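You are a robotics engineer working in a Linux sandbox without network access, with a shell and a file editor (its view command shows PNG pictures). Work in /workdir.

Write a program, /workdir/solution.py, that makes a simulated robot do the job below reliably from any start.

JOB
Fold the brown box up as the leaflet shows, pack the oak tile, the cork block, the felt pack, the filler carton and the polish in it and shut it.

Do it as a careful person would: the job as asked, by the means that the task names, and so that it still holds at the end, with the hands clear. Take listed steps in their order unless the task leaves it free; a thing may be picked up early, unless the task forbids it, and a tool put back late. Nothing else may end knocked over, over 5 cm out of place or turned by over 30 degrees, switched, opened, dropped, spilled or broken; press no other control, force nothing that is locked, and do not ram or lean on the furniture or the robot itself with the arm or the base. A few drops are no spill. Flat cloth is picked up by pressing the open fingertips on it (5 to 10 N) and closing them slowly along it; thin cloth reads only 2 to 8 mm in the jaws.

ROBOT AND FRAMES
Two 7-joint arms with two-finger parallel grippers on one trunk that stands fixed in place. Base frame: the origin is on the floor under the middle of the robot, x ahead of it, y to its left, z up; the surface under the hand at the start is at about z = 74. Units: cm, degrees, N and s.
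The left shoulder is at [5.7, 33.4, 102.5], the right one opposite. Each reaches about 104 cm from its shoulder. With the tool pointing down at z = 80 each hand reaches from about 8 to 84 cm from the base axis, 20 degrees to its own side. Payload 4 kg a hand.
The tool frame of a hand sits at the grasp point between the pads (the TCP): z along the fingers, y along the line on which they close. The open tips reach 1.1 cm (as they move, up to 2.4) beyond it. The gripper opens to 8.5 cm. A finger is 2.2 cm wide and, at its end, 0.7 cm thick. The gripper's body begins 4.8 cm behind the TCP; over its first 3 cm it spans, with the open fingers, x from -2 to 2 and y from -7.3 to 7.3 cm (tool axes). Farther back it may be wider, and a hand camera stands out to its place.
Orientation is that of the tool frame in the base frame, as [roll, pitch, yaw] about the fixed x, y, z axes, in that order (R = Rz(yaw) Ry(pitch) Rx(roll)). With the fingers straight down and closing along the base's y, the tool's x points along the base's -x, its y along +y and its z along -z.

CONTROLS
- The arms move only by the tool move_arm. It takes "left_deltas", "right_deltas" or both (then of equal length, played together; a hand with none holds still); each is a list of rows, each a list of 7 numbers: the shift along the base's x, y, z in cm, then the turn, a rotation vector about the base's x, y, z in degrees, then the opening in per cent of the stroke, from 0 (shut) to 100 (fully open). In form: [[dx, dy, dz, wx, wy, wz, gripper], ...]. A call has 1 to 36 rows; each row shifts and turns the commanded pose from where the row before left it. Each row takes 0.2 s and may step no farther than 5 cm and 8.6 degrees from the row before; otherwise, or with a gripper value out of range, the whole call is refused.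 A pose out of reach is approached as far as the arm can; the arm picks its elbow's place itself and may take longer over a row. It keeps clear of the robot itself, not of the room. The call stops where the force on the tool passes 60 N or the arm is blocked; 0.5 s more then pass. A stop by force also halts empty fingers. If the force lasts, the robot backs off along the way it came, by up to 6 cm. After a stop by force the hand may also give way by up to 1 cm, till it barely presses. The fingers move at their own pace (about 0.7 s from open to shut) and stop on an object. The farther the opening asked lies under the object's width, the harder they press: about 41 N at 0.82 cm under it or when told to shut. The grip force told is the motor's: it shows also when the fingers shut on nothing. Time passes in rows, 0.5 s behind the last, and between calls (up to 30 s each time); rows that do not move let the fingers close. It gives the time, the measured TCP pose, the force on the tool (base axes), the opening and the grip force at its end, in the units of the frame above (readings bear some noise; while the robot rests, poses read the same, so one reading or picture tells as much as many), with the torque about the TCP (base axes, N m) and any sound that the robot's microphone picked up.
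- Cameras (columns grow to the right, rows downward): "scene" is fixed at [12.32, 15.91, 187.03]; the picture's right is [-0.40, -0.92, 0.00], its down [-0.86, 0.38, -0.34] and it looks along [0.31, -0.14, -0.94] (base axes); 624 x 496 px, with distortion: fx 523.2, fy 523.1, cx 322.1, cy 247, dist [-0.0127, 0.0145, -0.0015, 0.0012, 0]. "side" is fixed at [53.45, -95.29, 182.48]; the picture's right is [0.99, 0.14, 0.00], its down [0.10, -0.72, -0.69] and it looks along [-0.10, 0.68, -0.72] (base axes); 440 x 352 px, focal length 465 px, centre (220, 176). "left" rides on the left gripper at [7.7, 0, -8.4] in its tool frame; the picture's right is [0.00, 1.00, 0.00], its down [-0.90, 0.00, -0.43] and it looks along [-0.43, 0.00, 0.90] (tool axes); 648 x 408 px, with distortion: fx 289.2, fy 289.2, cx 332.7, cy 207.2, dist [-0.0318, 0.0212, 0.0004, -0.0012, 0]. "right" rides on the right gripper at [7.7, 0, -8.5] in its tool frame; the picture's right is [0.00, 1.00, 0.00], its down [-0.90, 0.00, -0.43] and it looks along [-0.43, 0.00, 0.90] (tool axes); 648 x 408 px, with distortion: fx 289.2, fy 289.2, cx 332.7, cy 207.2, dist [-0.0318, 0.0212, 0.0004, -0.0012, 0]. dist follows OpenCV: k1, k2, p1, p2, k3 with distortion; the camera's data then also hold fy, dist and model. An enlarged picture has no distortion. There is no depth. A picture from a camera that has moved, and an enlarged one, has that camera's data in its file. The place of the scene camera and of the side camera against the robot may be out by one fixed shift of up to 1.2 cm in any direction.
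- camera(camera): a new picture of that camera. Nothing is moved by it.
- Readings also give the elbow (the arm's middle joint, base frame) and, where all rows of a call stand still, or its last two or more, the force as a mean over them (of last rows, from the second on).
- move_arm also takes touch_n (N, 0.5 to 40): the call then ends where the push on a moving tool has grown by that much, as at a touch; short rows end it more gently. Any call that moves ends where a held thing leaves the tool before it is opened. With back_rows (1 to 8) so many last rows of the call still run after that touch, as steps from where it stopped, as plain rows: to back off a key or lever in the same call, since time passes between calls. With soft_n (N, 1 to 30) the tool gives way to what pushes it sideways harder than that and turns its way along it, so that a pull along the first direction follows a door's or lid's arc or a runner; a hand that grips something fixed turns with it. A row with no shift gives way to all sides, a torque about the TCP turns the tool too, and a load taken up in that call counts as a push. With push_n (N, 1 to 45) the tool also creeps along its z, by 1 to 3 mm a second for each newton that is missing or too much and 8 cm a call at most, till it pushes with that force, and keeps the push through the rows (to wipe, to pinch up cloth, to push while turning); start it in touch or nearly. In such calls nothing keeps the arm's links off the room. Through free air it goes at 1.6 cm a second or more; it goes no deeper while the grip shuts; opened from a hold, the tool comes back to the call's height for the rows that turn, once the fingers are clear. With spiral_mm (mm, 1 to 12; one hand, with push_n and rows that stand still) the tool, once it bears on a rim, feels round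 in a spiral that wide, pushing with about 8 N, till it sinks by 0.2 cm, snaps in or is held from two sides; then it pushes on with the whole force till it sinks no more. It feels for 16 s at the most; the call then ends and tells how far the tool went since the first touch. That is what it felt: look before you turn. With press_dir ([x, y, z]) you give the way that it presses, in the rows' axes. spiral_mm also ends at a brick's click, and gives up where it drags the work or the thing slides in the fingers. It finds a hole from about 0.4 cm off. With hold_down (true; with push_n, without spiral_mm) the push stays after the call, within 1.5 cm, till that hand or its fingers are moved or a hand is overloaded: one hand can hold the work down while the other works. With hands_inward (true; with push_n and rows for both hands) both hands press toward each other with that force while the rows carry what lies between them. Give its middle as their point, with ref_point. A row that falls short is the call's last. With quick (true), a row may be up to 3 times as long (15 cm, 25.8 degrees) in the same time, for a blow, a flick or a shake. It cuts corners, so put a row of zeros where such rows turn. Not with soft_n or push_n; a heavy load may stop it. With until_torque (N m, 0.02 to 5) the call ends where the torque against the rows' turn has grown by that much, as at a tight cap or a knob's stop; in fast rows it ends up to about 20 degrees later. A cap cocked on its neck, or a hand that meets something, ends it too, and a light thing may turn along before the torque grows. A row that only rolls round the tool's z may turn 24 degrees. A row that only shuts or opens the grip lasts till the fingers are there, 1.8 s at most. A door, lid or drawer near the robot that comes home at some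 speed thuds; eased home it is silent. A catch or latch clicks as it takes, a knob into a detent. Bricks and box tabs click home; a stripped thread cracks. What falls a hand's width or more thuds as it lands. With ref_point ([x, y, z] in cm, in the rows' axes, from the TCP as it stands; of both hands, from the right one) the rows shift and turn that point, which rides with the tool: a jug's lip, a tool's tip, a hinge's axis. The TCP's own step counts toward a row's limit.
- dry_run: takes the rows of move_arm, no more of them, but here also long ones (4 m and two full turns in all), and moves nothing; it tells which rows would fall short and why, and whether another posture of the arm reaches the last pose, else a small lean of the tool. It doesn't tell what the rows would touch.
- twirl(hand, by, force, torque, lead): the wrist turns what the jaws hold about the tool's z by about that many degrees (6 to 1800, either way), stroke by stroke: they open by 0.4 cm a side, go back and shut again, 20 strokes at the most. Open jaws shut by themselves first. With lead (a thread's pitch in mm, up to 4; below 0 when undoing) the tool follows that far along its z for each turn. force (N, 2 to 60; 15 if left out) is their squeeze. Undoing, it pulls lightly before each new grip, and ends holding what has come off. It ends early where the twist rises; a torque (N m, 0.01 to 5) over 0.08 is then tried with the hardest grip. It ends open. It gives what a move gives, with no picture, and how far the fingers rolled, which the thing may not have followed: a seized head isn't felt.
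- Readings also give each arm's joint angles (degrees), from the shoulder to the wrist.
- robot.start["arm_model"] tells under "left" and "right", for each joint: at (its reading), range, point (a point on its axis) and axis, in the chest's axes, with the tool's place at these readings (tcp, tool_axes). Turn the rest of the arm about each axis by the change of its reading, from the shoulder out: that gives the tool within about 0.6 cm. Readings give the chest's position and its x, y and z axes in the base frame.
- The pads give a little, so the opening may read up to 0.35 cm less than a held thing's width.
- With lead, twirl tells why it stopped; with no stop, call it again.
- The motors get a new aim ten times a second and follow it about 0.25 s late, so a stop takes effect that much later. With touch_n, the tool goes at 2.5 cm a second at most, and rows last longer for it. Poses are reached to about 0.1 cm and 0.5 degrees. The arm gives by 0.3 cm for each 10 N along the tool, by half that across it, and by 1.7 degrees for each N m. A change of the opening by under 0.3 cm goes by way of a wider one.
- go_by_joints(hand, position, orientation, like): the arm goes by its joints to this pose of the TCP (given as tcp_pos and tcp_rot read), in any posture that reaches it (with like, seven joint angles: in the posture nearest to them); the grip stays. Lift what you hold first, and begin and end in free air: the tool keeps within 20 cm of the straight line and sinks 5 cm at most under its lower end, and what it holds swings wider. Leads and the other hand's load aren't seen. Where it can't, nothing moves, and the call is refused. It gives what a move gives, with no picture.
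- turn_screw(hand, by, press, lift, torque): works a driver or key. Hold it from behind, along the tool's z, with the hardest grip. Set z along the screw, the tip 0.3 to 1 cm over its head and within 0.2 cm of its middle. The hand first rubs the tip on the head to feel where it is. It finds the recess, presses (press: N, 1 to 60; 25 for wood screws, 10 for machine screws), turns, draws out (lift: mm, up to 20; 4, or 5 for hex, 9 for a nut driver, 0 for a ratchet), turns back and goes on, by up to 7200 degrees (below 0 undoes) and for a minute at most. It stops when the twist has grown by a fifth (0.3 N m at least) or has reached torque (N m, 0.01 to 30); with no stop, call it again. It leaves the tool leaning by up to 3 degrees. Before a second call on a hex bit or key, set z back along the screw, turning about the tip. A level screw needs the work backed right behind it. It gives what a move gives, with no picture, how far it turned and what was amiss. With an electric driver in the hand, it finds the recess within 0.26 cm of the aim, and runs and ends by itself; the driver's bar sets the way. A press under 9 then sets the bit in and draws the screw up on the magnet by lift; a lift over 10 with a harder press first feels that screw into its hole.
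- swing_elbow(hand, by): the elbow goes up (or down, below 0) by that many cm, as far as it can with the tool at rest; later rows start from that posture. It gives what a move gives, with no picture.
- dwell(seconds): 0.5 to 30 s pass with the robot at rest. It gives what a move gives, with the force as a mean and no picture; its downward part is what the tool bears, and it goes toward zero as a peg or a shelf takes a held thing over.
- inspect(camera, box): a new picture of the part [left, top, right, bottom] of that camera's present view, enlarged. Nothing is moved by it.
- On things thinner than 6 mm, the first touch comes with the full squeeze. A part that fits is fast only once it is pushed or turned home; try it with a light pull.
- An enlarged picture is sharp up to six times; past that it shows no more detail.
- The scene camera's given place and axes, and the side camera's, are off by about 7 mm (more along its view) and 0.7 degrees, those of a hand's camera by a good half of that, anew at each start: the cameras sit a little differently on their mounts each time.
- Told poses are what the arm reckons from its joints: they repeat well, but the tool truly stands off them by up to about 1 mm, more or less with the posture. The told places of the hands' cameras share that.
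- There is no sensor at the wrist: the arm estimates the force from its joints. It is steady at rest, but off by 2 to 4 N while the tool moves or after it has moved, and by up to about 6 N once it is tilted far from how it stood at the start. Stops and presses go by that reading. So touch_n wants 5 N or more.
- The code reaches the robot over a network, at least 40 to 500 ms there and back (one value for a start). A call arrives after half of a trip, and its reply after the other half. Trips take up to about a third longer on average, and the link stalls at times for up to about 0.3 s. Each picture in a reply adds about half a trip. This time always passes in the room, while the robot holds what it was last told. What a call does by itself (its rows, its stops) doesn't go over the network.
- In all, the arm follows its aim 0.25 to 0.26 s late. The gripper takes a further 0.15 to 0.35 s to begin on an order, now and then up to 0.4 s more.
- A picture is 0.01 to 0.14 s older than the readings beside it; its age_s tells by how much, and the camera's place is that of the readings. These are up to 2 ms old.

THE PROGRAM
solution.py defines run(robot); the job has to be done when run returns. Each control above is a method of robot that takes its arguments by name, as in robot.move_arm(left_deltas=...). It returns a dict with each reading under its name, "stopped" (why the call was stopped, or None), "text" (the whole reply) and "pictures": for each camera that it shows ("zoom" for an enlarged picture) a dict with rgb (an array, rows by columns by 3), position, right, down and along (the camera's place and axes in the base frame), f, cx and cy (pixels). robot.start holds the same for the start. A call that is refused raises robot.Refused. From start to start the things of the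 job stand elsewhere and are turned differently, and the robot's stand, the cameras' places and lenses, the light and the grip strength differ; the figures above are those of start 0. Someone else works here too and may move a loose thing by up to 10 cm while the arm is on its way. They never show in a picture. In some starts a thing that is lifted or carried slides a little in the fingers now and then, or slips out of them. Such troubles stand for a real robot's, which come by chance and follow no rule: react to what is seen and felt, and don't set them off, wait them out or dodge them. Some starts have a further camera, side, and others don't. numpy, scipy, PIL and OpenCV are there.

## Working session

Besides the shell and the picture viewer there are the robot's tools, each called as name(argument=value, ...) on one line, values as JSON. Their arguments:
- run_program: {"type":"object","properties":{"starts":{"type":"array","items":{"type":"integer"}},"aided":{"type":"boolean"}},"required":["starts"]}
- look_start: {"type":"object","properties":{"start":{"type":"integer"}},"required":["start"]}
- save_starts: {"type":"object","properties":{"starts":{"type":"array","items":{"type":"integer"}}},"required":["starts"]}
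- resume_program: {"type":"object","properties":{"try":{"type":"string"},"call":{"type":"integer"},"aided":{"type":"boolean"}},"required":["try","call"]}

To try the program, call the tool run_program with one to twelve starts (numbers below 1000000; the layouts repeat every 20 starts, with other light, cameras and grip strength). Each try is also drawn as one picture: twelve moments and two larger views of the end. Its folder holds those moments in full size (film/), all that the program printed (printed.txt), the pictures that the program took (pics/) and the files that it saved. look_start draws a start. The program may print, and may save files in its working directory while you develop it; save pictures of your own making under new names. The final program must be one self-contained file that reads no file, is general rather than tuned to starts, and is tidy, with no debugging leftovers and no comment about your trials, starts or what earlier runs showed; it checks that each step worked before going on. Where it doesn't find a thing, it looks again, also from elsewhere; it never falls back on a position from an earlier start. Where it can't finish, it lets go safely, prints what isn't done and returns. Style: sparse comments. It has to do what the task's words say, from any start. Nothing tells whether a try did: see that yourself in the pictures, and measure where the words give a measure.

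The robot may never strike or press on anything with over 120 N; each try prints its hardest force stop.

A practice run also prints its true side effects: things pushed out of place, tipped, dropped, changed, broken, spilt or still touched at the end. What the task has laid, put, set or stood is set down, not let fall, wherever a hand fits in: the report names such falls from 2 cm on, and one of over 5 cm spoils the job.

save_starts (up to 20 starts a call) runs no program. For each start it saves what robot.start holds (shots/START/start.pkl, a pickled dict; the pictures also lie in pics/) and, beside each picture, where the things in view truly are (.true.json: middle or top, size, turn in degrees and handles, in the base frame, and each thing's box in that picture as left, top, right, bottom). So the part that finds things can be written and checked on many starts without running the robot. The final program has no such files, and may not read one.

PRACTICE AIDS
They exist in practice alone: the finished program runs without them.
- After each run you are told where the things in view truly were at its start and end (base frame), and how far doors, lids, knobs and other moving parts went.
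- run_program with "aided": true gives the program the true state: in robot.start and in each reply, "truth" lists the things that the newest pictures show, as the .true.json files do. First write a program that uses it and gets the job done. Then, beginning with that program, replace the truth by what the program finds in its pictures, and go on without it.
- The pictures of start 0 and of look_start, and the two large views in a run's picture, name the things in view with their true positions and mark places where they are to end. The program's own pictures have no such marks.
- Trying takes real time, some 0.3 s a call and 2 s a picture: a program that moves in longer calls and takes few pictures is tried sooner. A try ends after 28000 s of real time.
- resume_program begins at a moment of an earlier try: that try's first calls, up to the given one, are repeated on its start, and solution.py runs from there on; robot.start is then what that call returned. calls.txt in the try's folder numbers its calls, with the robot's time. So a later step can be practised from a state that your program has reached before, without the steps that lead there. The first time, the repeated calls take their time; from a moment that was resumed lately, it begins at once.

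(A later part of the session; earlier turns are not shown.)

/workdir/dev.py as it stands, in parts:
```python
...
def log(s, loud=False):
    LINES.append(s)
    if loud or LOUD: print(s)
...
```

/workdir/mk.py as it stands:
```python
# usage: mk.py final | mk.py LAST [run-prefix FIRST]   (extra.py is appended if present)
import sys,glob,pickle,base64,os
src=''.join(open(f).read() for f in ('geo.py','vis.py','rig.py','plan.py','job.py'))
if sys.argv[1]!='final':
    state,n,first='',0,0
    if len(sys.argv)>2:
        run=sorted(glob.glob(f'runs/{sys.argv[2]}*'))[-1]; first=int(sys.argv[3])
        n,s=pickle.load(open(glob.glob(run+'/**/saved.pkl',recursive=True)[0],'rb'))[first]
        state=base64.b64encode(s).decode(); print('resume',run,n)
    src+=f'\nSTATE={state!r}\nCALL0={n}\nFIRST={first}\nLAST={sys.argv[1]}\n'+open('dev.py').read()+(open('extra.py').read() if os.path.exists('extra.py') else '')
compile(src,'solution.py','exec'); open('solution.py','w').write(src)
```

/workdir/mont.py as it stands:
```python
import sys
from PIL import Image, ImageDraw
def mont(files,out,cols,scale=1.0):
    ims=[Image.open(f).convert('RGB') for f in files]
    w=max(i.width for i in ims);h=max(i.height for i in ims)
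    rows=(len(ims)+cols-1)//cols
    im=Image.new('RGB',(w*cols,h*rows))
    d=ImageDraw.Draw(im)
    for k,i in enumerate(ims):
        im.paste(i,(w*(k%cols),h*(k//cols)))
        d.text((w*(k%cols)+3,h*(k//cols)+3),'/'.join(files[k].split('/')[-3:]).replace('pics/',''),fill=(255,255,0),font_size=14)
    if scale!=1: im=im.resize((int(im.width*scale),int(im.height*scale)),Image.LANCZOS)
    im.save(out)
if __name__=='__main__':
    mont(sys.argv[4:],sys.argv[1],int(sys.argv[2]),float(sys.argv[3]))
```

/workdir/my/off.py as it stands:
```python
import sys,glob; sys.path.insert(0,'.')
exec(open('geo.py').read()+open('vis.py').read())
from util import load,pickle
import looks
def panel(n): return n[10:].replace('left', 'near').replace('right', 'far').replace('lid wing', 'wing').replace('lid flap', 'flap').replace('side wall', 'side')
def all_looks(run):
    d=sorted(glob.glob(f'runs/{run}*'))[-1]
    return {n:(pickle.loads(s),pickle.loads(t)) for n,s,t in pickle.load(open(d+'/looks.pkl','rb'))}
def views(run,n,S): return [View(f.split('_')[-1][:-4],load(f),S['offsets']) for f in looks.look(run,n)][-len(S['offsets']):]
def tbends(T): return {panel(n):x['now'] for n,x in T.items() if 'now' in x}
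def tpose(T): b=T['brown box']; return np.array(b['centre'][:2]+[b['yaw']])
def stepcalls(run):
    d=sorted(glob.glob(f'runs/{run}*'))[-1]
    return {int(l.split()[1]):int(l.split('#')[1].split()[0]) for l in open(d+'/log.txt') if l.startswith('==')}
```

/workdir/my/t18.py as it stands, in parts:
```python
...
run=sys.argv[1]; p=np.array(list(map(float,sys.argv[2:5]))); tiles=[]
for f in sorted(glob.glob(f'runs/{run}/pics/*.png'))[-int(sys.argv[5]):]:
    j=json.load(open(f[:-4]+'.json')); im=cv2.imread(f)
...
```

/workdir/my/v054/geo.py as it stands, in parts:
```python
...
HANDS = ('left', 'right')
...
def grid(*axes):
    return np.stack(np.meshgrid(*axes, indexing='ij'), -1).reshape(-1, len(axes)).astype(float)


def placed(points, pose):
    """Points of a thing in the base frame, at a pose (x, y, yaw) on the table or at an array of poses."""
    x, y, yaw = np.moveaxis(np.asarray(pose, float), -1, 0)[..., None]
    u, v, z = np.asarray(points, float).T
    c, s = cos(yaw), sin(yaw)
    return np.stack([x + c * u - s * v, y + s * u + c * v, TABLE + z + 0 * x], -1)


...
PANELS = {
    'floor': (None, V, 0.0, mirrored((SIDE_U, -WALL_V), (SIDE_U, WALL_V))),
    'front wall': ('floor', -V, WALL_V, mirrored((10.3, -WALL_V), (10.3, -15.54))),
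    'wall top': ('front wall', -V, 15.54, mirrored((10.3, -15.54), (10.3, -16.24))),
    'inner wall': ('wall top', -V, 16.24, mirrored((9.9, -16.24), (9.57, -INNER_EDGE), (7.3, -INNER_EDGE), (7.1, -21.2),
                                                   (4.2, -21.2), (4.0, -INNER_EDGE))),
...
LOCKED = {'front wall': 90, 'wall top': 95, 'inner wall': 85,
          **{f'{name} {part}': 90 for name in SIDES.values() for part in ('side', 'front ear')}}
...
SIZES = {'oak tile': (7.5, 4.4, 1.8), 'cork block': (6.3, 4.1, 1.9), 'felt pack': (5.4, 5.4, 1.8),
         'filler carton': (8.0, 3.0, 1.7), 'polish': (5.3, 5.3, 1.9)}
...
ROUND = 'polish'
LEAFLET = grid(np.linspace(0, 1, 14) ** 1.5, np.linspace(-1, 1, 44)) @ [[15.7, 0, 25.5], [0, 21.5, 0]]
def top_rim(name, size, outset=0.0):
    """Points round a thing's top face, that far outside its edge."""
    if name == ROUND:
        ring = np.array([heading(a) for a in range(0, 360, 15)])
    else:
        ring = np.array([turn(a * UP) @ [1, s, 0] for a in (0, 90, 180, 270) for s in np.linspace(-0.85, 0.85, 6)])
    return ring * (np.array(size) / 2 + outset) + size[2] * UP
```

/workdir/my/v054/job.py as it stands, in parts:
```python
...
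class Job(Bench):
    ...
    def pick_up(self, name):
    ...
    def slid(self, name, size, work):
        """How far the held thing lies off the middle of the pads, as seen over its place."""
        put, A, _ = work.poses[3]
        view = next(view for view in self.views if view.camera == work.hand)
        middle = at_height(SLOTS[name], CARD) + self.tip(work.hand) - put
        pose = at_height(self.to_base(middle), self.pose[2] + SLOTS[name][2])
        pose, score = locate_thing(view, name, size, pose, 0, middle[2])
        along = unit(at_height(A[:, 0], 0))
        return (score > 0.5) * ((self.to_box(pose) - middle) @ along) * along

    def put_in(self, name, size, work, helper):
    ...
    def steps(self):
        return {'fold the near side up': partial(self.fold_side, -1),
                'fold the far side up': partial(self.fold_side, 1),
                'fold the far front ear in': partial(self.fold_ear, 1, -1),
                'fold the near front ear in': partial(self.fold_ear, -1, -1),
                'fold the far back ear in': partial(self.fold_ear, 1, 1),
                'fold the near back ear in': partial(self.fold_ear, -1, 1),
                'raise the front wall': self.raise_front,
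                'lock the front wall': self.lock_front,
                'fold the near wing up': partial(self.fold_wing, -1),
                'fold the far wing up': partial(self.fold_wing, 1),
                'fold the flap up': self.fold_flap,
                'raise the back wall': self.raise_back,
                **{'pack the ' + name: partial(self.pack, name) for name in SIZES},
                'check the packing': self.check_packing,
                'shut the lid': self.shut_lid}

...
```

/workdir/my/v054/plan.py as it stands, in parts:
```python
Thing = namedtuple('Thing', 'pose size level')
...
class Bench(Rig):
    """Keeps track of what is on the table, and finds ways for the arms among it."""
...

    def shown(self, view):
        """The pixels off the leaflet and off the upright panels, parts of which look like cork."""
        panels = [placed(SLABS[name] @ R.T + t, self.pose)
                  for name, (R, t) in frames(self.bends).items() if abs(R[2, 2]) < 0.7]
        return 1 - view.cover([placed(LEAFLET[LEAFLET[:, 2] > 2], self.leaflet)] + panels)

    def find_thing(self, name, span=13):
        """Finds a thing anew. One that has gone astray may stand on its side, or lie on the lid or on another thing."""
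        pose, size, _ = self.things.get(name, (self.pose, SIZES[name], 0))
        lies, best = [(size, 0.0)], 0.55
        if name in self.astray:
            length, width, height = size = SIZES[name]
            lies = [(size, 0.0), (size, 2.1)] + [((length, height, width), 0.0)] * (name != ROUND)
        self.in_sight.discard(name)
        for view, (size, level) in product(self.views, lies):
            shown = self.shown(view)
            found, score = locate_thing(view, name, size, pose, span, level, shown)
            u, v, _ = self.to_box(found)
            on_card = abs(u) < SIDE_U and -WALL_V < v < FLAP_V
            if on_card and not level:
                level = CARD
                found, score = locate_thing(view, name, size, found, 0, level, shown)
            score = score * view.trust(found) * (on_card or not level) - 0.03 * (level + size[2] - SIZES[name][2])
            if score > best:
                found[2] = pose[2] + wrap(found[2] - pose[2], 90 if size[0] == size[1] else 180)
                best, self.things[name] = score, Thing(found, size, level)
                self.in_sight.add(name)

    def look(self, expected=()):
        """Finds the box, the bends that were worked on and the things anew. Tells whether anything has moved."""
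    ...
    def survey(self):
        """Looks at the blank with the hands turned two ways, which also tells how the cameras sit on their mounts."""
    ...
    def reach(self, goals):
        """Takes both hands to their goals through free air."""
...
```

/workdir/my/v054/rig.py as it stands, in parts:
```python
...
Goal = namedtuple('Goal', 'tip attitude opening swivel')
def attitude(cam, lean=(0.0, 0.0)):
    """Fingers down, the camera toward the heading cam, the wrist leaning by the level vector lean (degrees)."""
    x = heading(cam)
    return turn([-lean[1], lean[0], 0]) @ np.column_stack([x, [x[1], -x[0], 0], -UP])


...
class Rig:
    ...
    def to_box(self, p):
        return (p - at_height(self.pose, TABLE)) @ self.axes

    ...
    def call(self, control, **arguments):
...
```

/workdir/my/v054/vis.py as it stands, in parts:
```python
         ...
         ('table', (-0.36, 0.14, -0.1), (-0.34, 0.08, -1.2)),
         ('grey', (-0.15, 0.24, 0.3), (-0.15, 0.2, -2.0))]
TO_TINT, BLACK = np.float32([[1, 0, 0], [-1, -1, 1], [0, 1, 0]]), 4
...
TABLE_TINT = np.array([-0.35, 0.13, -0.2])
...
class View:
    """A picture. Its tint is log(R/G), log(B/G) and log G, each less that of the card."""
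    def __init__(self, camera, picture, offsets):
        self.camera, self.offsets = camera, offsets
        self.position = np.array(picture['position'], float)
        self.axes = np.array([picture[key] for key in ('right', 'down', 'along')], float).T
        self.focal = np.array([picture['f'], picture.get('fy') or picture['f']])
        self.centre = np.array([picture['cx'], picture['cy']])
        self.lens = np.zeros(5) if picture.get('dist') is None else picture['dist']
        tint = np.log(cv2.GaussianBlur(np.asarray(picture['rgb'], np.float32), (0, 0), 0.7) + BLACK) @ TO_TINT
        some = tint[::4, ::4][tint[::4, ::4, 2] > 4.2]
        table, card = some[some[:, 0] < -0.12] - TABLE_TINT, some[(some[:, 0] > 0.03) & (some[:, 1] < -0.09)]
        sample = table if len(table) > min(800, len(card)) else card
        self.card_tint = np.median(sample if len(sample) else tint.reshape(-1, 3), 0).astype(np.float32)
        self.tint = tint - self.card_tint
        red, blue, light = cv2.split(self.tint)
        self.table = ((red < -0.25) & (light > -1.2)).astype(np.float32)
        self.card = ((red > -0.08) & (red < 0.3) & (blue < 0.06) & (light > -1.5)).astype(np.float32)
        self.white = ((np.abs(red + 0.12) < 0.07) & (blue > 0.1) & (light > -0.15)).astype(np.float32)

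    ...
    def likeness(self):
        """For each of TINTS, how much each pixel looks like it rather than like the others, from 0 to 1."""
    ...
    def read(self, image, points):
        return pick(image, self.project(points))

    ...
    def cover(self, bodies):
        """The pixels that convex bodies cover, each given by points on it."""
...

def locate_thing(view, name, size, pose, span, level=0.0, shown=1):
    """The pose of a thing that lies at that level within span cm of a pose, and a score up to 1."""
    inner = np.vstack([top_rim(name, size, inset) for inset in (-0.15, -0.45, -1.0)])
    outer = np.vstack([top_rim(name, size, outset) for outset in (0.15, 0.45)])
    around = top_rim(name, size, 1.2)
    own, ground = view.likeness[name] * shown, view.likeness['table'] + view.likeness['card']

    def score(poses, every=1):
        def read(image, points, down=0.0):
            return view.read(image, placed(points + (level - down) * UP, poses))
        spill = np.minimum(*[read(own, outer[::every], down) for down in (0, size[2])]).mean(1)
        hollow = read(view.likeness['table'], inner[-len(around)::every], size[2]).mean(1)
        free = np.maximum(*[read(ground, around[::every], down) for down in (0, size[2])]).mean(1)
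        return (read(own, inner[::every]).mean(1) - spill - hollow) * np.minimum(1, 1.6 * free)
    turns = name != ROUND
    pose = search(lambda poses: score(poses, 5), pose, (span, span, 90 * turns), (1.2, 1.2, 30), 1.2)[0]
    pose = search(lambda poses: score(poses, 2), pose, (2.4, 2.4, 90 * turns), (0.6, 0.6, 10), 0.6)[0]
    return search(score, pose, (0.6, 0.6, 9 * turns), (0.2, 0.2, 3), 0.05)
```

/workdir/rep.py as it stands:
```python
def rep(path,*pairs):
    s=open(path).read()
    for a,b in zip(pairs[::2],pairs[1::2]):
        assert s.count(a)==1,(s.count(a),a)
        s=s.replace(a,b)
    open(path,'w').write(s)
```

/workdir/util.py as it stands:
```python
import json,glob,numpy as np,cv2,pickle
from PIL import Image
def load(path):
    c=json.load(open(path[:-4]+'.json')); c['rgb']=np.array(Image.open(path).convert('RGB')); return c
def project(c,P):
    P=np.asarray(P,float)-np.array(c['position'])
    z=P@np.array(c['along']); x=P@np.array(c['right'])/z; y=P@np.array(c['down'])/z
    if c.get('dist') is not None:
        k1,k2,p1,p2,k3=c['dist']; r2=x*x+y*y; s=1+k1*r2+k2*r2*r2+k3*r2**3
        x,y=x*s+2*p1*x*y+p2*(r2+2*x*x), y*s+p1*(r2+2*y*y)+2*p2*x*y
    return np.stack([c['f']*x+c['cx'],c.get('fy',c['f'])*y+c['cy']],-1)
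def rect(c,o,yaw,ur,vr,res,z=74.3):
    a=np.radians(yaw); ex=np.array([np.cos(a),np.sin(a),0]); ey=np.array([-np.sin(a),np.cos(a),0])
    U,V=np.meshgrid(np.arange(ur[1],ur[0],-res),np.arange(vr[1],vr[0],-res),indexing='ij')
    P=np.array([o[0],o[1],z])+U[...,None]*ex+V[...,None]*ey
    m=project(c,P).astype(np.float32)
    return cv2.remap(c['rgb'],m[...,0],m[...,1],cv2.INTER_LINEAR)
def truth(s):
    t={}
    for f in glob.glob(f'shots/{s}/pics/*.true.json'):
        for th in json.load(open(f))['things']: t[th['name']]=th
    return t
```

View /workdir/runs/055_start64/pics/500_scene.png

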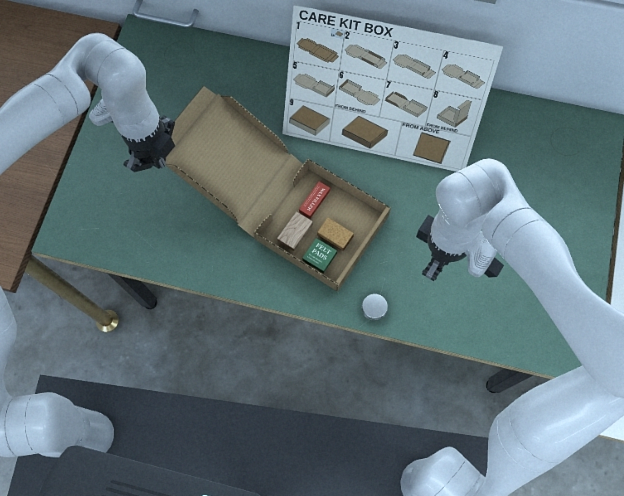

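```bash
cd /workdir && cat > extra.py <<'E'
def show(g, name):
    size, work, helper = g.pick_up(name); h = work.hand
    g.reach({h: Goal(np.array([0, -8, 22.]), attitude(90, [0, -75]), g.opening[h], 32), helper.hand: Goal(np.array([0, 6, 22.]), attitude(270, [0, 50]), 8, 32)})
    for c in ('left', 'side'):
        if c in g.offsets: g.call('camera', camera=c)
    log(f'SHOWN {name} #{g.robot.n}', True)
    g.put_in(name, size, work, helper)
Job.steps = lambda g: {n: partial(show, g, n) for n in ('felt pack', 'filler carton')}
E
python3 mk.py 99
```

```text
(no output)
```

run_program(starts=[0], aided=true)

```text
start 0: the program ran to its end; ended at 267 s after 147 calls; force stops 0; side effects: felt pack was let fall 2 cm into its place; picture: runs/056_start0/film.png
truly, at the start (base frame, cm): brown box middle [49.1, 3.0, 74.1], turned -19.0 degrees; oak tile middle [72.7, 48.7, 74.9], turned 90.0 degrees; brown box inside top [49.2, 3.2, 74.3], turned -19.0 degrees; cork block middle [42.5, 42.2, 74.9], turned 64.0 degrees; felt pack middle [41.7, -38.6, 74.9], turned -134.0 degrees; filler carton middle [40.6, -24.7, 74.8], turned -48.0 degrees; polish middle [30.2, -24.5, 74.9], turned 159.0 degrees; brown box lid middle [57.4, 27.4, 74.1], turned to 0.0 degrees (shut 90.0, open 0.0); brown box left lid wing middle [46.5, 31.4, 74.1], turned to 0.0 degrees (shut 90.0, open 0.0); brown box lid flap middle [61.4, 38.9, 74.1], turned to 0.0 degrees (shut 90.0, open 0.0); brown box back wall middle [53.4, 15.4, 74.1], turned to -0.0 degrees (shut 90.0, open 0.0); brown box right lid wing middle [68.6, 23.9, 74.1], turned to 0.0 degrees (shut 90.0, open 0.0); brown box left back ear middle [41.4, 19.4, 74.1], turned to 0.0 degrees (shut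 90.0, open 0.0); brown box inner wall middle [43.1, -14.6, 74.1], turned to 0.0 degrees (shut 90.0, open 0.0); brown box right back ear middle [65.3, 11.3, 74.1], turned to 0.0 degrees (shut 90.0, open 0.0); brown box wall top middle [44.0, -12.1, 74.1], turned to 0.0 degrees (shut 90.0, open 0.0)
truly, at the end (base frame, cm): brown box middle [49.1, 2.9, 74.2], turned -19.0 degrees; oak tile middle [72.7, 48.7, 74.9], turned 90.0 degrees; brown box inside top [49.2, 3.0, 74.3], turned -19.0 degrees; cork block middle [42.5, 42.2, 74.9], turned 64.0 degrees; felt pack middle [45.0, -8.8, 75.2], turned -14.0 degrees; filler carton middle [40.6, -24.7, 74.8], turned -48.0 degrees; polish middle [30.2, -24.5, 74.9], turned 159.0 degrees; brown box wall top middle [44.0, -12.2, 74.2], turned to 0.3 degrees (shut 90.0, open 0.0); brown box inner wall middle [43.2, -14.8, 74.2], turned to 0.1 degrees (shut 90.0, open 0.0); brown box front wall middle [44.9, -9.5, 74.2], turned to -0.0 degrees (shut 90.0, open 0.0); brown box left front ear middle [33.0, -5.6, 74.2], turned to 0.0 degrees (shut 90.0, open 0.0); brown box right front ear middle [56.8, -13.7, 74.2], turned to 0.0 degrees (shut 90.0, open 0.0); brown box left side middle [37.2, 6.9, 74.2], turned to 0.0 degrees (shut 90.0, open 0.0); brown box right side middle [61.1, -1.2, 74.2], turned to -0.0 degrees (shut 90.0, open 0.0); brown box back wall middle [53.3, 15.3, 74.2], turned to -0.0 degrees (shut 90.0, open 0.0); brown box left back ear middle [41.4, 19.3, 74.2], turned to 0.0 degrees (shut 90.0, open 0.0)
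truly, parts that move: brown box lid turns from 90 (shut) to 0 (open) degrees: 0 at the start, 0 to 0 on the way, 0 at the end; brown box left lid wing turns from 90 (shut) to 0 (open) degrees: 0 at the start, 0 to 0 on the way, 0 at the end; brown box lid flap turns from 90 (shut) to 0 (open) degrees: 0 at the start, 0 to 0 on the way, 0 at the end; brown box back wall turns from 90 (shut) to 0 (open) degrees: -0 at the start, -0 to -0 on the way, -0 at the end; brown box right lid wing turns from 90 (shut) to 0 (open) degrees: 0 at the start, 0 to 0 on the way, 0 at the end; brown box left back ear turns from 90 (shut) to 0 (open) degrees: 0 at the start, 0 to 0 on the way, 0 at the end; brown box inner wall turns from 90 (shut) to 0 (open) degrees: 0 at the start, 0 to 0.1 on the way, 0.1 at the end; brown box right back ear turns from 90 (shut) to 0 (open) degrees: 0 at the start, 0 to 0 on the way, 0 at the end
SHOWN felt pack #30
Could not felt pack: go_by_joints was refused: it found no way there; nothing moved
Could not felt pack: the fingers have met something on their way down
SHOWN felt pack #100
Could not felt pack: go_by_joints was refused: it found no way there; nothing moved
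SHORT #135 left  row 18 (row 18: joint 6 at its end (1 is at the shoulder); short by 0.6 cm and 8.0 degrees) [72.6, 74.8, 44.6, 20.8, 0.3, 117.0, -41.3]
Could not felt pack: a place is out of reach
SHORT #145 left  row 2 (row 2: the arm would meet the other arm; short by 1.1 cm and 1.0 degrees) [76.5, 74.8, 40.7, 36.6, -0.1, 103.3, -44.6]
Could not felt pack: a place is out of reach
SHORT #146 right row 2 (row 2: the arm would meet the other arm; short by 1.3 cm and 0.0 degrees) [51.4, 50.7, 11.7, 46.3, 6.5, 111.7, -83.1]
The right hand did not get clear: a place is out of reach
FAILED felt pack
```

```bash
cd /workdir && sed -n 26,32p runs/056_start0/calls.txt | cut -c1-100; ls runs/056_start0/pics/*.png | sed 's/.*\///' | head -34 | tr '\n' ' '; cat looks.py
```

```text
26 56.7 s move_arm
27 58.2 s go_by_joints
28 59.7 s go_by_joints
29 59.8 s camera
30 60.0 s camera
31 63.0 s move_arm
32 70.4 s move_arm
000_left.png 000_right.png 000_scene.png 000_side.png 004_scene.png 005_right.png 006_left.png 007_side.png 010_scene.png 011_right.png 012_left.png 013_side.png 035_left.png 036_side.png 047_scene.png 048_right.png 049_left.png 050_side.png 058_scene.png 059_right.png 060_left.png 061_side.png 064_scene.png 065_right.png 066_left.png 067_side.png 074_scene.png 075_right.png 076_left.png 077_side.png 079_scene.png 080_right.png 081_left.png 082_side.png # looks.py run cols scale call[:cams]...  -> my/m.png with the pictures of the look that ended at that call
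import sys,glob,os
from mont import mont
def pics(run):
    run=sorted(glob.glob(f'runs/{run}*'))[-1]
    fs=sorted((f for f in glob.glob(run+'/pics/*.png') if not os.path.basename(f).startswith('000')),key=lambda f:int(os.path.basename(f).split('_')[0]))
    ns=[int(l.split()[0]) for l in open(run+'/calls.txt') if l.split()[-1] in('camera','inspect')]
    return dict(zip(ns[-len(fs):],fs))
def look(run,n):
    p=pics(run); out=[]
    while n in p and len(out)<4: out.insert(0,p[n]); n-=1
    return out
if __name__=='__main__':
    fs=[]
    for a in sys.argv[4:]:
        n,_,c=a.partition(':'); fs+=[f for f in look(sys.argv[1],int(n)) if not c or any(f.endswith(x+'.png') for x in c.split(','))]
    mont(fs,'my/m.png',int(sys.argv[2]),float(sys.argv[3]))
```

View /workdir/runs/056_start0/pics/035_left.png

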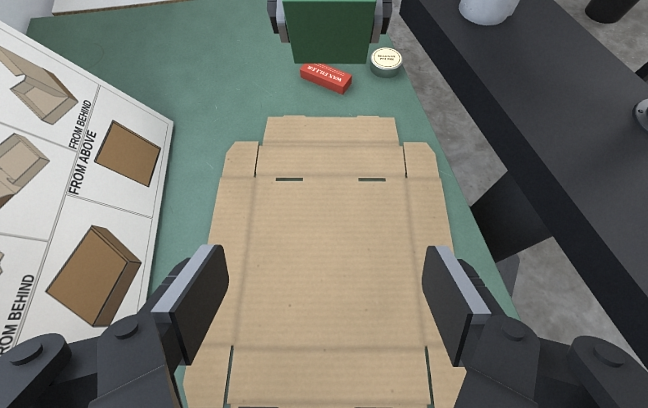

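```bash
cd /workdir && rm extra.py && cat > my/t20.py <<'E'
exec(open('my/off.py').read())
off={c:np.zeros(6) for c in('scene','side','left','right')}
v=View('left',load('runs/056_start0/pics/035_left.png'),off)
for n,(x,y) in {'under':(328,45),'felt side':(328,12),'filler side':(322,82)}.items():
    print(n,v.tint[y-1:y+2,x-2:x+3].mean((0,1)).round(2),{k:round(float(l[y,x]),2) for k,l in v.likeness.items() if l[y,x]>.1})
v=View('right',load('runs/056_start0/pics/011_right.png'),off)
pose,s=locate_thing(v,'felt pack',SIZES['felt pack'],np.array([41.7,-38.6,0]),3)
t=v.read(v.tint,placed(top_rim('felt pack',SIZES['felt pack'],-0.5),pose)); print('top',np.median(t,0).round(2),s)
E
python3 my/t20.py; cat my/t14.py
```

```text
under [-0.48 -0.07 -0.82] {'felt pack': 0.41}
felt side [-0.49 -0.06 -0.83] {'felt pack': 0.53}
filler side [ 0.69  0.07 -0.93] {'filler carton': 1.0}
top [-0.55 -0.03 -0.19] 0.96000713
# t14.py run name call... : where an astray thing is found
exec(open('my/off.py').read()); exec(open('rig.py').read()+open('plan.py').read().replace("            if score > best:","            OUT.append((score,view.camera,found,size,level))\n            if score > best:"))
run,name=sys.argv[1:3]; L=all_looks(run); name=[n for n in SIZES if n.startswith(name)][0]
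for n in map(int,sys.argv[3:]):
    S,T=L[n]; g=Bench.__new__(Bench); g.__dict__.update(S); g.things={}; g.astray={name}; g.views=views(run,n,S); t=T[name]; OUT=[]
    g.take_views=lambda:0; g.look({'back wall':30}); g.find_thing(name,70)
    print(n,'true',g.to_box(t['centre']).round(1),round(t['yaw']-g.pose[2]),t['tilt'],'bw',round(g.bends['back wall']),round(g.bends['lid']))
    for s,cam,p,size,level in sorted(OUT,key=lambda x:-x[0])[:4]:
        print(f'   {s:.2f} {cam} h{size[2]}',at_height(g.to_box(p),level+size[2]/2).round(1),round(wrap(p[2]-g.pose[2],180)))
```

```bash
cd /workdir && cat > my/e62.py <<'E'
from rep import rep
rep('vis.py',
"""         ('grey', (-0.15, 0.24, 0.3), (-0.15, 0.2, -2.0))]""",
"""         ('metal', (-0.15, 0.24, 0.3), (-0.15, 0.24, -0.15)),
         ('grey', (-0.15, 0.23, -0.35), (-0.15, 0.2, -2.0))]""",
'''def locate_thing(view, name, size, pose, span, level=0.0, shown=1):
    """The pose of a thing that lies at that level within span cm of a pose, and a score up to 1."""''',
'''def locate_thing(view, own, name, size, pose, span, level):
    """The pose, at that level and within span cm of a pose, at which a thing fits its own pixels, and a score up to 1."""''',
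"""    own, ground = view.likeness[name] * shown, view.likeness['table'] + view.likeness['card']
""","""    ground = view.likeness['table'] + view.likeness['card']
""")
rep('plan.py',
'''    def shown(self, view):
        """The pixels off the leaflet and off the upright panels, parts of which look like cork."""
''','''    def own_pixels(self, view, name):
        """The pixels that look like a thing, off the leaflet and the upright panels. A fallen tin may show its bare base."""
        own = view.likeness[name] + view.likeness['metal'] * (name == ROUND and name in self.astray)
''',
"""        return 1 - view.cover([placed(LEAFLET[LEAFLET[:, 2] > 2], self.leaflet)] + panels)
""","""        return np.minimum(own, 1 - view.cover([placed(LEAFLET[LEAFLET[:, 2] > 2], self.leaflet)] + panels))
""",
"""            shown = self.shown(view)
            found, score = locate_thing(view, name, size, pose, span, level, shown)
""","""            own = self.own_pixels(view, name)
            found, score = locate_thing(view, own, name, size, pose, span, level)
""",
"locate_thing(view, name, size, found, 0, level, shown)","locate_thing(view, own, name, size, found, 0, level)")
rep('job.py',"locate_thing(view, name, size, pose, 0, middle[2])","locate_thing(view, view.likeness[name], name, size, pose, 0, middle[2])")
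E
PYTHONPATH=. python3 my/e62.py; cat > my/t21.py <<'E'
# replay the looks of an unaided run: t21.py run name firstpic
exec(open('my/off.py').read()); exec(open('rig.py').read()+open('plan.py').read().replace("            if score > best:","            OUT.append((score,view.camera,found,size,level))\n            if score > best:"))
run,name=sys.argv[1:3]; fs=sorted(glob.glob(f'runs/{run}/pics/*.png')); k=len([f for f in fs if '/000_' in f]); groups=[fs[i:i+k] for i in range(0,len(fs),k)]
g=Bench.__new__(Bench); g.offsets={f.split('_')[-1][:-4]:np.zeros(6) for f in groups[0]}; g.pose=np.array([52.,-5,0]); g.bends=dict.fromkeys(PANELS,0.); g.fast=set(); g.things={}; g.in_sight=set(); g.astray=set(); OUT=[]
mk=lambda G:[View(f.split('_')[-1][:-4],load(f),g.offsets) for f in G]
it=iter(groups); g.views=mk(next(it)); g.go_to_lookouts=lambda *a:0; g.take_views=lambda:setattr(g,'views',mk(next(it))); g.survey()
g.bends.update(LOCKED); g.fast.update(LOCKED); g.bends.update({'near back ear':92,'far back ear':92,'near wing':92,'far wing':92,'flap':34,'lid':-2,'back wall':30}); g.take_views=lambda:0
for G in groups:
    if int(G[0].split('/')[-1][:3])<int(sys.argv[3]): continue
    g.views=mk(G); g.things={}; g.astray={name}; g.look(); OUT=[]; g.find_thing(name,70)
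    print(G[0][-13:-10],*[f'{s:.2f} {cam} {p[0]:.1f},{p[1]:.1f},{level} |' for s,cam,p,size,level in sorted(OUT,key=lambda x:-x[0])[:4]])
E
python3 my/t21.py 055_start64 polish 385
```

```text
386 1.13 right 44.0,-38.7,0.0 | 0.56 side 62.3,-36.5,0.0 | 0.48 left 78.7,3.4,0.0 | 0.12 scene 55.6,-3.2,0.3 |
397 0.73 side 39.5,-19.5,0.0 | 0.48 right 36.5,-4.5,0.0 | 0.47 left 78.6,3.0,0.0 | 0.11 scene 55.7,-3.2,0.3 |
403 1.03 right 39.3,-19.7,0.0 | 0.72 side 39.5,-19.5,0.0 | 0.53 left 78.5,1.6,0.0 | 0.11 scene 55.7,-3.2,0.3 |
408 0.72 side 39.6,-19.4,0.0 | 0.54 right 39.4,-19.6,0.0 | 0.38 left 104.7,30.3,0.0 | 0.15 scene 55.7,-3.2,0.3 |
415 0.93 right 39.3,-19.7,0.0 | 0.72 side 39.5,-19.5,0.0 | 0.35 left 36.4,18.5,0.0 | 0.14 scene 55.7,-3.2,0.3 |
421 1.12 right 39.3,-19.7,0.0 | 0.73 side 39.6,-19.5,0.0 | 0.47 left 83.1,3.3,0.0 | 0.11 scene 56.3,-3.3,0.3 |
427 1.14 right 39.3,-19.7,0.0 | 0.72 side 39.6,-19.5,0.0 | 0.28 left 77.8,-6.1,0.0 | 0.11 scene 55.7,-3.3,0.3 |
435 1.04 right 39.3,-19.7,0.0 | 0.73 side 39.5,-19.5,0.0 | 0.51 left 78.5,1.3,0.0 | 0.11 scene 56.3,-3.3,0.3 |
440 1.12 right 39.4,-19.5,0.0 | 0.73 side 39.6,-19.5,0.0 | 0.27 left 34.6,65.6,0.0 | 0.10 scene 51.6,57.9,0.0 |
446 1.14 right 39.3,-19.5,0.0 | 0.73 side 39.5,-19.5,0.0 | 0.52 left 78.6,2.7,0.0 | 0.11 scene 55.9,-3.1,0.3 |
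451 1.05 right 39.3,-19.7,0.0 | 0.73 side 39.5,-19.4,0.0 | 0.37 left 102.3,31.6,0.0 | 0.12 scene 56.2,-3.3,0.3 |
456 0.72 side 39.6,-19.4,0.0 | 0.54 right 39.4,-19.6,0.0 | 0.39 left 104.7,30.4,0.0 | 0.14 scene 55.7,-3.1,0.3 |
463 0.93 right 39.3,-19.7,0.0 | 0.72 side 39.5,-19.4,0.0 | 0.35 left 36.4,18.5,0.0 | 0.13 scene 55.7,-3.2,0.3 |
469 1.15 right 39.4,-19.7,0.0 | 0.73 side 39.5,-19.5,0.0 | 0.56 left 88.5,2.8,0.0 | 0.11 scene 56.3,-3.4,0.3 |
475 1.15 right 39.3,-19.7,0.0 | 0.73 side 39.5,-19.5,0.0 | 0.31 left 77.3,-10.4,0.0 | 0.12 scene 55.7,-3.3,0.3 |
482 1.04 right 39.3,-19.7,0.0 | 0.73 side 39.5,-19.5,0.0 | 0.25 left 103.8,23.8,0.0 | 0.12 scene 56.3,-3.4,0.3 |
487 0.73 side 39.5,-19.5,0.0 | 0.54 right 39.4,-19.6,0.0 | 0.37 left 104.7,30.0,0.0 | 0.14 scene 55.9,-3.2,0.3 |
493 0.93 right 39.3,-19.7,0.0 | 0.73 side 39.5,-19.5,0.0 | 0.34 left 36.5,18.5,0.0 | 0.12 scene 55.8,-3.1,0.3 |
500 1.11 right 39.4,-19.6,0.0 | 0.73 side 39.6,-19.5,0.0 | 0.43 left 77.8,-7.0,0.0 | 0.15 scene 54.7,-2.6,0.3 |
```

save_starts(starts=[1000,1001,1002,1003,1004,1005,1006,1007,1008,1009,1010,1011,1012,1013,1014,1015,1016,1017,1018,64])

```text
shots/1000: start.pkl, pics/000_scene.true.json, pics/000_right.true.json, pics/000_left.true.json, pics/000_side.true.json
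shots/1001: start.pkl, pics/000_scene.true.json, pics/000_right.true.json, pics/000_left.true.json, pics/000_side.true.json
shots/1002: start.pkl, pics/000_scene.true.json, pics/000_right.true.json, pics/000_left.true.json, pics/000_side.true.json
shots/1003: start.pkl, pics/000_scene.true.json, pics/000_right.true.json, pics/000_left.true.json, pics/000_side.true.json
shots/1004: start.pkl, pics/000_scene.true.json, pics/000_right.true.json, pics/000_left.true.json, pics/000_side.true.json
shots/1005: start.pkl, pics/000_scene.true.json, pics/000_right.true.json, pics/000_left.true.json, pics/000_side.true.json
shots/1006: start.pkl, pics/000_scene.true.json, pics/000_right.true.json, pics/000_left.true.json, pics/000_side.true.json
shots/1007: start.pkl, pics/000_scene.true.json, pics/000_right.true.json, pics/000_left.true.json, pics/000_side.true.json
shots/1008: start.pkl, pics/000_scene.true.json, pics/000_right.true.json, pics/000_left.true.json, pics/000_side.true.json
shots/1009: start.pkl, pics/000_scene.true.json, pics/000_right.true.json, pics/000_left.true.json, pics/000_side.true.json
shots/1010: start.pkl, pics/000_scene.true.json, pics/000_right.true.json, pics/000_left.true.json, pics/000_side.true.json
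shots/1011: start.pkl, pics/000_scene.true.json, pics/000_right.true.json, pics/000_left.true.json, pics/000_side.true.json
shots/1012: start.pkl, pics/000_scene.true.json, pics/000_right.true.json, pics/000_left.true.json, pics/000_side.true.json
shots/1013: start.pkl, pics/000_scene.true.json, pics/000_right.true.json, pics/000_left.true.json, pics/000_side.true.json
shots/1014: start.pkl, pics/000_scene.true.json, pics/000_right.true.json, pics/000_left.true.json, pics/000_side.true.json
shots/1015: start.pkl, pics/000_scene.true.json, pics/000_right.true.json, pics/000_left.true.json, pics/000_side.true.json
shots/1016: start.pkl, pics/000_scene.true.json, pics/000_right.true.json, pics/000_left.true.json, pics/000_side.true.json
shots/1017: start.pkl, pics/000_scene.true.json, pics/000_right.true.json, pics/000_left.true.json, pics/000_side.true.json
shots/1018: start.pkl, pics/000_scene.true.json, pics/000_right.true.json, pics/000_left.true.json, pics/000_side.true.json
shots/64: start.pkl, pics/000_scene.true.json, pics/000_right.true.json, pics/000_left.true.json, pics/000_side.true.json
```

```bash
cd /workdir && ls shots | sort -n | tr '\n' ' '; df -h . | tail -1
```

```text
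0 1 2 3 4 5 6 7 8 9 10 11 12 13 14 15 16 17 18 19 64 1000 1001 1002 1003 1004 1005 1006 1007 1008 1009 1010 1011 1012 1013 1014 1015 1016 1017 1018 /dev/vda        252G  5.4G   76G   7% /
```

```bash
cd /workdir && cat > my/t22.py <<'E'
# colour of the true table in the first pictures of every start seen so far, against the View's estimate
exec(open('my/off.py').read()); from util import truth; import os
dirs={int(d.split('/')[1]):d for d in glob.glob('shots/*')}
for d in glob.glob('runs/*_start*'):
    if int(d[5:8])>=53 or int(d.split('start')[1])>19: dirs.setdefault(int(d.split('start')[1]),d)
off={c:np.zeros(6) for c in('scene','side','left','right')}; R=[]
for s,d in sorted(dirs.items()):
    pose=tpose(truth(s%20)); P=placed(np.array([(u,v,0) for u in np.arange(-10,20,1.) for v in list(np.arange(-45,-25,1.))+list(np.arange(44,55,1.))]),pose)
    for f in glob.glob(d+'/pics/000_*.png'):
        c=f.split('_')[-1][:-4]; v=View(c,load(f),off); t=v.read(v.tint,P); t=t[np.any(t!=0,1)]
        if len(t)<100: continue
        g=t[:,0]+t[:,1]; t=t[(g<np.percentile(g,20)+.06)&(t[:,2]>-1)]; m=np.median(t,0)
        R.append((s,c,*(m+v.card_tint),*(m-TABLE_TINT)))
A=np.array([r[2:] for r in R]); print(len(dirs),len(A),'raw table mean',A[:,:3].mean(0).round(3),'sd',A[:,:3].std(0).round(3),'min',A[:,:3].min(0).round(2),'max',A[:,:3].max(0).round(2),'corr',np.corrcoef(A[:,0],A[:,1])[0,1].round(2))
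print('sum',np.percentile(A[:,0]+A[:,1],[0,5,50,95,100]).round(2))
for r in R:
    if np.abs(r[5:7]).max()>.04: print(r[:2],np.round(r[2:],2))
E
python3 my/t22.py
```

```text
68 268 raw table mean [-0.249 -0.061  4.928] sd [0.033 0.028 0.105] min [-0.35 -0.13  4.5 ] max [-0.16  0.01  5.18] corr -0.49
sum [-0.39 -0.36 -0.31 -0.26 -0.23]
(3, 'side') [-0.33 -0.02  4.94 -0.17 -0.12 -0.05]
(10, 'side') [-0.34 -0.05  4.91 -0.18 -0.11  0.05]
(42, 'scene') [-0.32 -0.06  4.87 -0.18 -0.12 -0.06]
(64, 'scene') [-0.34 -0.02  4.85 -0.2  -0.11 -0.02]
```

```bash
cd /workdir && cat > my/t23.py <<'E'
# steadiness of the estimate over whole runs
exec(open('my/off.py').read())
off={c:np.zeros(6) for c in('scene','side','left','right')}; n=bad=0; worst=[]
for d in sorted(glob.glob(sys.argv[1])):
    for c in off:
        fs=sorted(glob.glob(f'{d}/pics/*_{c}.png'))[::1 if c in HANDS else 6]
        if not fs: continue
        T=np.array([View(c,load(f),off).card_tint for f in fs]); m=np.median(T,0); e=np.abs(T-m); n+=len(T)
        k=(e[:,:2].max(1)>.05)|(e[:,2]>.35)|(np.abs(T[:,:2]-[.1,-.19]).max(1)>.13); bad+=k.sum()
        if k.any(): worst.append(f'{d[9:]} {c} {k.sum()} {m.round(2)} {fs[e[:,:2].max(1).argmax()].split("/")[-1][:3]} {(T-m)[e[:,:2].max(1).argmax()].round(2)}')
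print(n,bad); print(*worst[:14],sep='\n')
E
python3 my/t23.py 'runs/05[35]_*'; cat > my/e63.py <<'E'
from rep import rep
rep('vis.py',
"""        table, card = some[some[:, 0] < -0.12] - TABLE_TINT, some[(some[:, 0] > 0.03) & (some[:, 1] < -0.09)]
""","""        green, warm = -some[:, 0] - some[:, 1], some[:, 0] - some[:, 1]
        table, card = some[(green > 0.17) & (warm < 0.03)] - TABLE_TINT, some[warm > 0.14]
""")
E
PYTHONPATH=. python3 my/e63.py; python3 my/t22.py; python3 my/t23.py 'runs/05[35]_*'
```

```text
2404 58
start41 right 2 [ 0.08 -0.19  5.07] 353 [-0.13 -0.06 -0.42]
start46 right 7 [ 0.1  -0.18  5.04] 388 [-0.15 -0.08 -0.33]
start47 right 17 [ 0.02 -0.11  5.27] 387 [0.18 0.06 0.37]
start52 right 16 [ 0.15 -0.22  5.16] 392 [-0.19 -0.09 -0.23]
start54 right 9 [ 0.08 -0.19  4.94] 361 [-0.17 -0.08 -0.26]
start64 scene 7 [ 0.2  -0.05  5.04] 000 [0.   0.02 0.04]
68 268 raw table mean [-0.249 -0.061  4.928] sd [0.033 0.028 0.105] min [-0.35 -0.13  4.5 ] max [-0.16  0.01  5.18] corr -0.49
sum [-0.39 -0.36 -0.31 -0.26 -0.23]
(1013, 'left') [-0.22 -0.08  4.8  -0.04 -0.01 -0.2 ]
2404 44
start41 right 2 [ 0.08 -0.19  5.07] 353 [-0.13 -0.06 -0.42]
start46 right 7 [ 0.1  -0.18  5.04] 388 [-0.15 -0.08 -0.34]
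start47 right 10 [ 0.   -0.12  5.25] 393 [-0.14 -0.04 -0.22]
start52 right 16 [ 0.15 -0.22  5.16] 392 [-0.19 -0.09 -0.23]
start54 right 9 [ 0.08 -0.19  4.94] 361 [-0.18 -0.08 -0.26]
```

```bash
cd /workdir && python3 -c "
from mont import mont
mont(['runs/053_start52/pics/392_right.png','runs/053_start47/pics/393_right.png','shots/1013/pics/000_left.png'],'my/m.png',3,0.5)"
```

```text
(no output)
```

View /workdir/my/m.png

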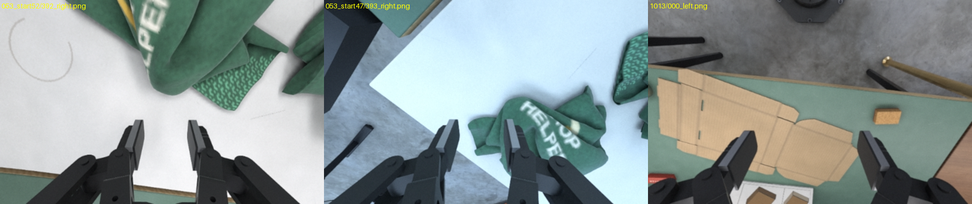

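```bash
cd /workdir && cat > my/t24.py <<'E'
# t24.py glob every: best true and best false score of a wide search for an astray thing
exec(open('my/off.py').read()); exec(open('rig.py').read()+open('plan.py').read().replace("            if score > best:","            OUT.append((score,view.camera,found,size,level))\n            if score > best:"))
own0=Bench.own_pixels; HIDE=[]
def own(g,view,name):
    o=own0(g,view,name)
    return o*(1-view.cover([np.array(c)+grid([-5.5,5.5],[-5.5,5.5],[-1,1.5]) for c in HIDE]))
Bench.own_pixels=own; res={}; bad=[]
for d in sorted(glob.glob(sys.argv[1])):
    run=d[5:]; L=all_looks(run); ns=sorted(L); K=stepcalls(run)
    for i in range(1,len(ns)-1):
        n=ns[i]
        if not K[13]<n<K[19] or i%int(sys.argv[2]): continue
        S,T=L[n]; S2=L[ns[i+1]][0]; g=Bench.__new__(Bench); g.__dict__.update(S); g.pose,g.bends=S2['pose'],S2['bends']; g.views=views(run,n,S)
        for name in SIZES:
            g.things={k:Thing(*t) for k,t in S['things'].items() if k!=name}; g.astray={name}; HIDE[:]=[T[name]['centre']]; OUT=[]; g.find_thing(name,70)
            s,cam,p,size,level=max(OUT,key=lambda x:x[0]); res.setdefault(name,[]).append(s)
            if s>.5: bad.append(f'{run[9:]}#{n} {name[:3]} {s:.2f} {cam} {p[0]:.0f},{p[1]:.0f} box{g.to_box(p)[:2].round()} h{size[2]+level:.1f}')
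for k,e in res.items(): print(k,len(e),np.percentile(e,[50,90,100]).round(2))
print(*bad[:20],sep='\n')
E
(timeout 570 python3 my/t24.py 'runs/054_start4*' 2 > my/o_a.txt 2>&1 & timeout 570 python3 my/t24.py 'runs/054_start5*' 2 > my/o_b.txt 2>&1; wait); cat my/o_a.txt my/o_b.txt
```

```text
oak tile 14 [0.47 0.49 0.5 ]
cork block 14 [0.2  0.35 0.51]
felt pack 14 [0.41 0.77 0.92]
filler carton 14 [0.03 0.06 0.06]
polish 14 [0.49 0.57 0.58]
45#300 pol 0.56 left 69,-3 box[23. 23.] h1.9
45#319 pol 0.55 left 70,-3 box[24. 23.] h1.9
45#334 pol 0.58 scene 64,5 box[16. 29.] h1.9
45#349 pol 0.57 left 69,-3 box[23. 23.] h1.9
46#238 cor 0.51 right 74,-12 box[ 20. -13.] h4.1
46#238 pol 0.55 right 75,-19 box[ 22. -20.] h1.9
46#253 fel 0.59 side 27,-64 box[-20. -70.] h5.4
46#272 fel 0.56 side 27,-63 box[-21. -70.] h5.4
46#272 pol 0.56 right 75,-19 box[ 21. -19.] h1.9
46#288 fel 0.52 side 30,-65 box[-17. -71.] h5.4
46#288 pol 0.53 left 79,18 box[21. 18.] h1.9
46#303 fel 0.92 left 45,26 box[-14.  21.] h5.4
46#323 fel 0.85 left 45,26 box[-14.  21.] h5.4
46#339 fel 0.56 side 31,-62 box[-17. -68.] h5.4
oak tile 14 [0.42 0.62 0.64]
cork block 14 [0.14 0.21 0.25]
felt pack 14 [0.56 0.59 0.6 ]
filler carton 14 [0.01 0.02 0.03]
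polish 14 [0.45 0.48 0.48]
52#255 fel 0.55 side 37,-67 box[-33. -59.] h5.4
52#276 oak 0.63 scene 73,69 box[28. 68.] h4.4
52#276 fel 0.60 side 64,-69 box[ -7. -66.] h5.4
52#291 fel 0.58 right 38,-64 box[-32. -56.] h5.4
52#305 fel 0.59 side 64,-70 box[ -7. -67.] h5.4
52#324 fel 0.60 side 64,-69 box[ -7. -66.] h5.4
52#340 fel 0.59 side 57,-67 box[-13. -62.] h5.4
52#354 fel 0.56 side 36,-68 box[-35. -60.] h5.4
54#251 oak 0.59 left 73,59 box[43. 59.] h1.8
54#251 fel 0.56 right 29,-75 box[-37. -57.] h5.4
54#270 oak 0.64 scene 65,56 box[35. 59.] h4.4
54#270 fel 0.52 right 29,-75 box[-37. -57.] h5.4
```

```bash
cd /workdir && cat > my/e64.py <<'E'
from rep import rep
rep('plan.py',
"""        lies, best = [(size, 0.0)], 0.55
""","""        lies, best = [(size, 0.0)], 0.67 if span > 13 or name in self.astray else 0.55
""",
"[((length, height, width), 0.0)] * (name != ROUND)","[((length, height, width), 0.0)] * (length > width)")
E
PYTHONPATH=. python3 my/e64.py; cat > my/t25.py <<'E'
# replay the survey of runs
exec(open('my/off.py').read()); exec(open('rig.py').read()+open('plan.py').read().replace("            if score > best:","            OUT.append((name,score,found))\n            if score > best:")); from util import truth
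seen=set()
for d in sorted(sum((glob.glob(a) for a in sys.argv[1:]),[])):
    s=int(d.split('start')[1]); T=truth(s%20)
    if s in seen: continue
    seen.add(s)
    fs=sorted(glob.glob(f'{d}/pics/*.png')); k=len([f for f in fs if '/000_' in f]); groups=[fs[i:i+k] for i in range(0,len(fs),k)]
    g=Bench.__new__(Bench); g.offsets={f.split('_')[-1][:-4]:np.zeros(6) for f in groups[0]}; g.pose=np.array([52.,-5,0]); g.bends=dict.fromkeys(PANELS,0.); g.fast=set(); g.things={}; g.in_sight=set(); g.astray=set(); OUT=[]
    mk=lambda G:[View(f.split('_')[-1][:-4],load(f),g.offsets) for f in G if 'side' not in f]
    it=iter(groups); g.views=mk(next(it)); g.go_to_lookouts=lambda *a:0; g.take_views=lambda:setattr(g,'views',mk(next(it))); g.survey()
    err={n:np.linalg.norm(g.things[n].pose[:2]-T[n]['centre'][:2]) if n in g.things else 99 for n in SIZES}
    tr={n:max([sc for m,sc,p in OUT if m==n and np.linalg.norm(p[:2]-T[n]['centre'][:2])<2]+[0]) for n in SIZES}
    fa=max([(round(sc,2),m[:3]) for m,sc,p in OUT if np.linalg.norm(p[:2]-T[m]['centre'][:2])>4]+[(0,'')])
    print(s,k,f'e{max(err.values()):.1f} t{min(tr.values()):.2f}{min(tr,key=tr.get)[:3]} f{fa[0]:.2f}{fa[1]}',end=' | ')
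E
(python3 my/t25.py 'runs/044_*' 'runs/053_*' > my/o_a.txt 2>&1 & python3 my/t25.py 'runs/046_*' 'runs/055_*' > my/o_b.txt 2>&1; wait); cat my/o_a.txt my/o_b.txt
```

```text
0 4 e99.0 t0.66oak f0.52oak | 1 4 e0.1 t0.79fil f0.22fel | 2 4 e0.4 t1.03cor f0.26pol | 3 4 e0.5 t0.77oak f0.58oak | 5 4 e0.3 t0.85pol f0.31pol | 7 4 e0.5 t0.73fel f0.46oak | 8 4 e0.4 t1.01oak f0.55oak | 9 4 e0.4 t0.93fel f0.53pol | 40 4 e0.4 t0.85pol f0.46pol | 41 4 e0.4 t0.84oak f0.23pol | 42 4 e0.3 t0.85pol f0.31oak | 43 4 e0.6 t0.77fel f0.32pol | 44 4 e0.4 t0.94pol f0.59pol | 45 4 e0.7 t0.79cor f0.50pol | 46 4 e99.0 t0.00oak f0.51oak | 47 4 e0.3 t0.72fel f0.43fel | 52 4 e1.2 t0.88fel f0.46pol | 54 4 e0.4 t0.88pol f0.40oak | 11 4 e0.3 t1.00oak f0.50pol | 12 4 e0.3 t0.91cor f0.36cor | 13 4 e0.4 t0.85oak f0.22oak | 14 4 e0.3 t0.86pol f0.35cor | 16 4 e0.4 t0.88pol f0.20pol | 17 4 e0.8 t1.03pol f0.46oak | 18 4 e0.3 t1.02fil f0.36pol | 4 4 e0.4 t0.76fel f0.40pol | 60 4 e0.3 t0.76oak f0.45oak | 61 4 e0.4 t0.82oak f0.39pol | 62 4 e0.1 t0.95pol f0.28pol | 63 4 e99.0 t0.66oak f0.34cor | 64 4 e0.3 t0.99pol f0.27pol | 65 4 e1.5 t0.81cor f0.50oak | 66 4 e99.0 t0.53fil f0.24oak | 67 4 e0.3 t0.75fel f0.35oak | 68 4 e0.7 t1.01oak f0.19pol | 69 4 e0.3 t0.92fel f0.30cor | 
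```

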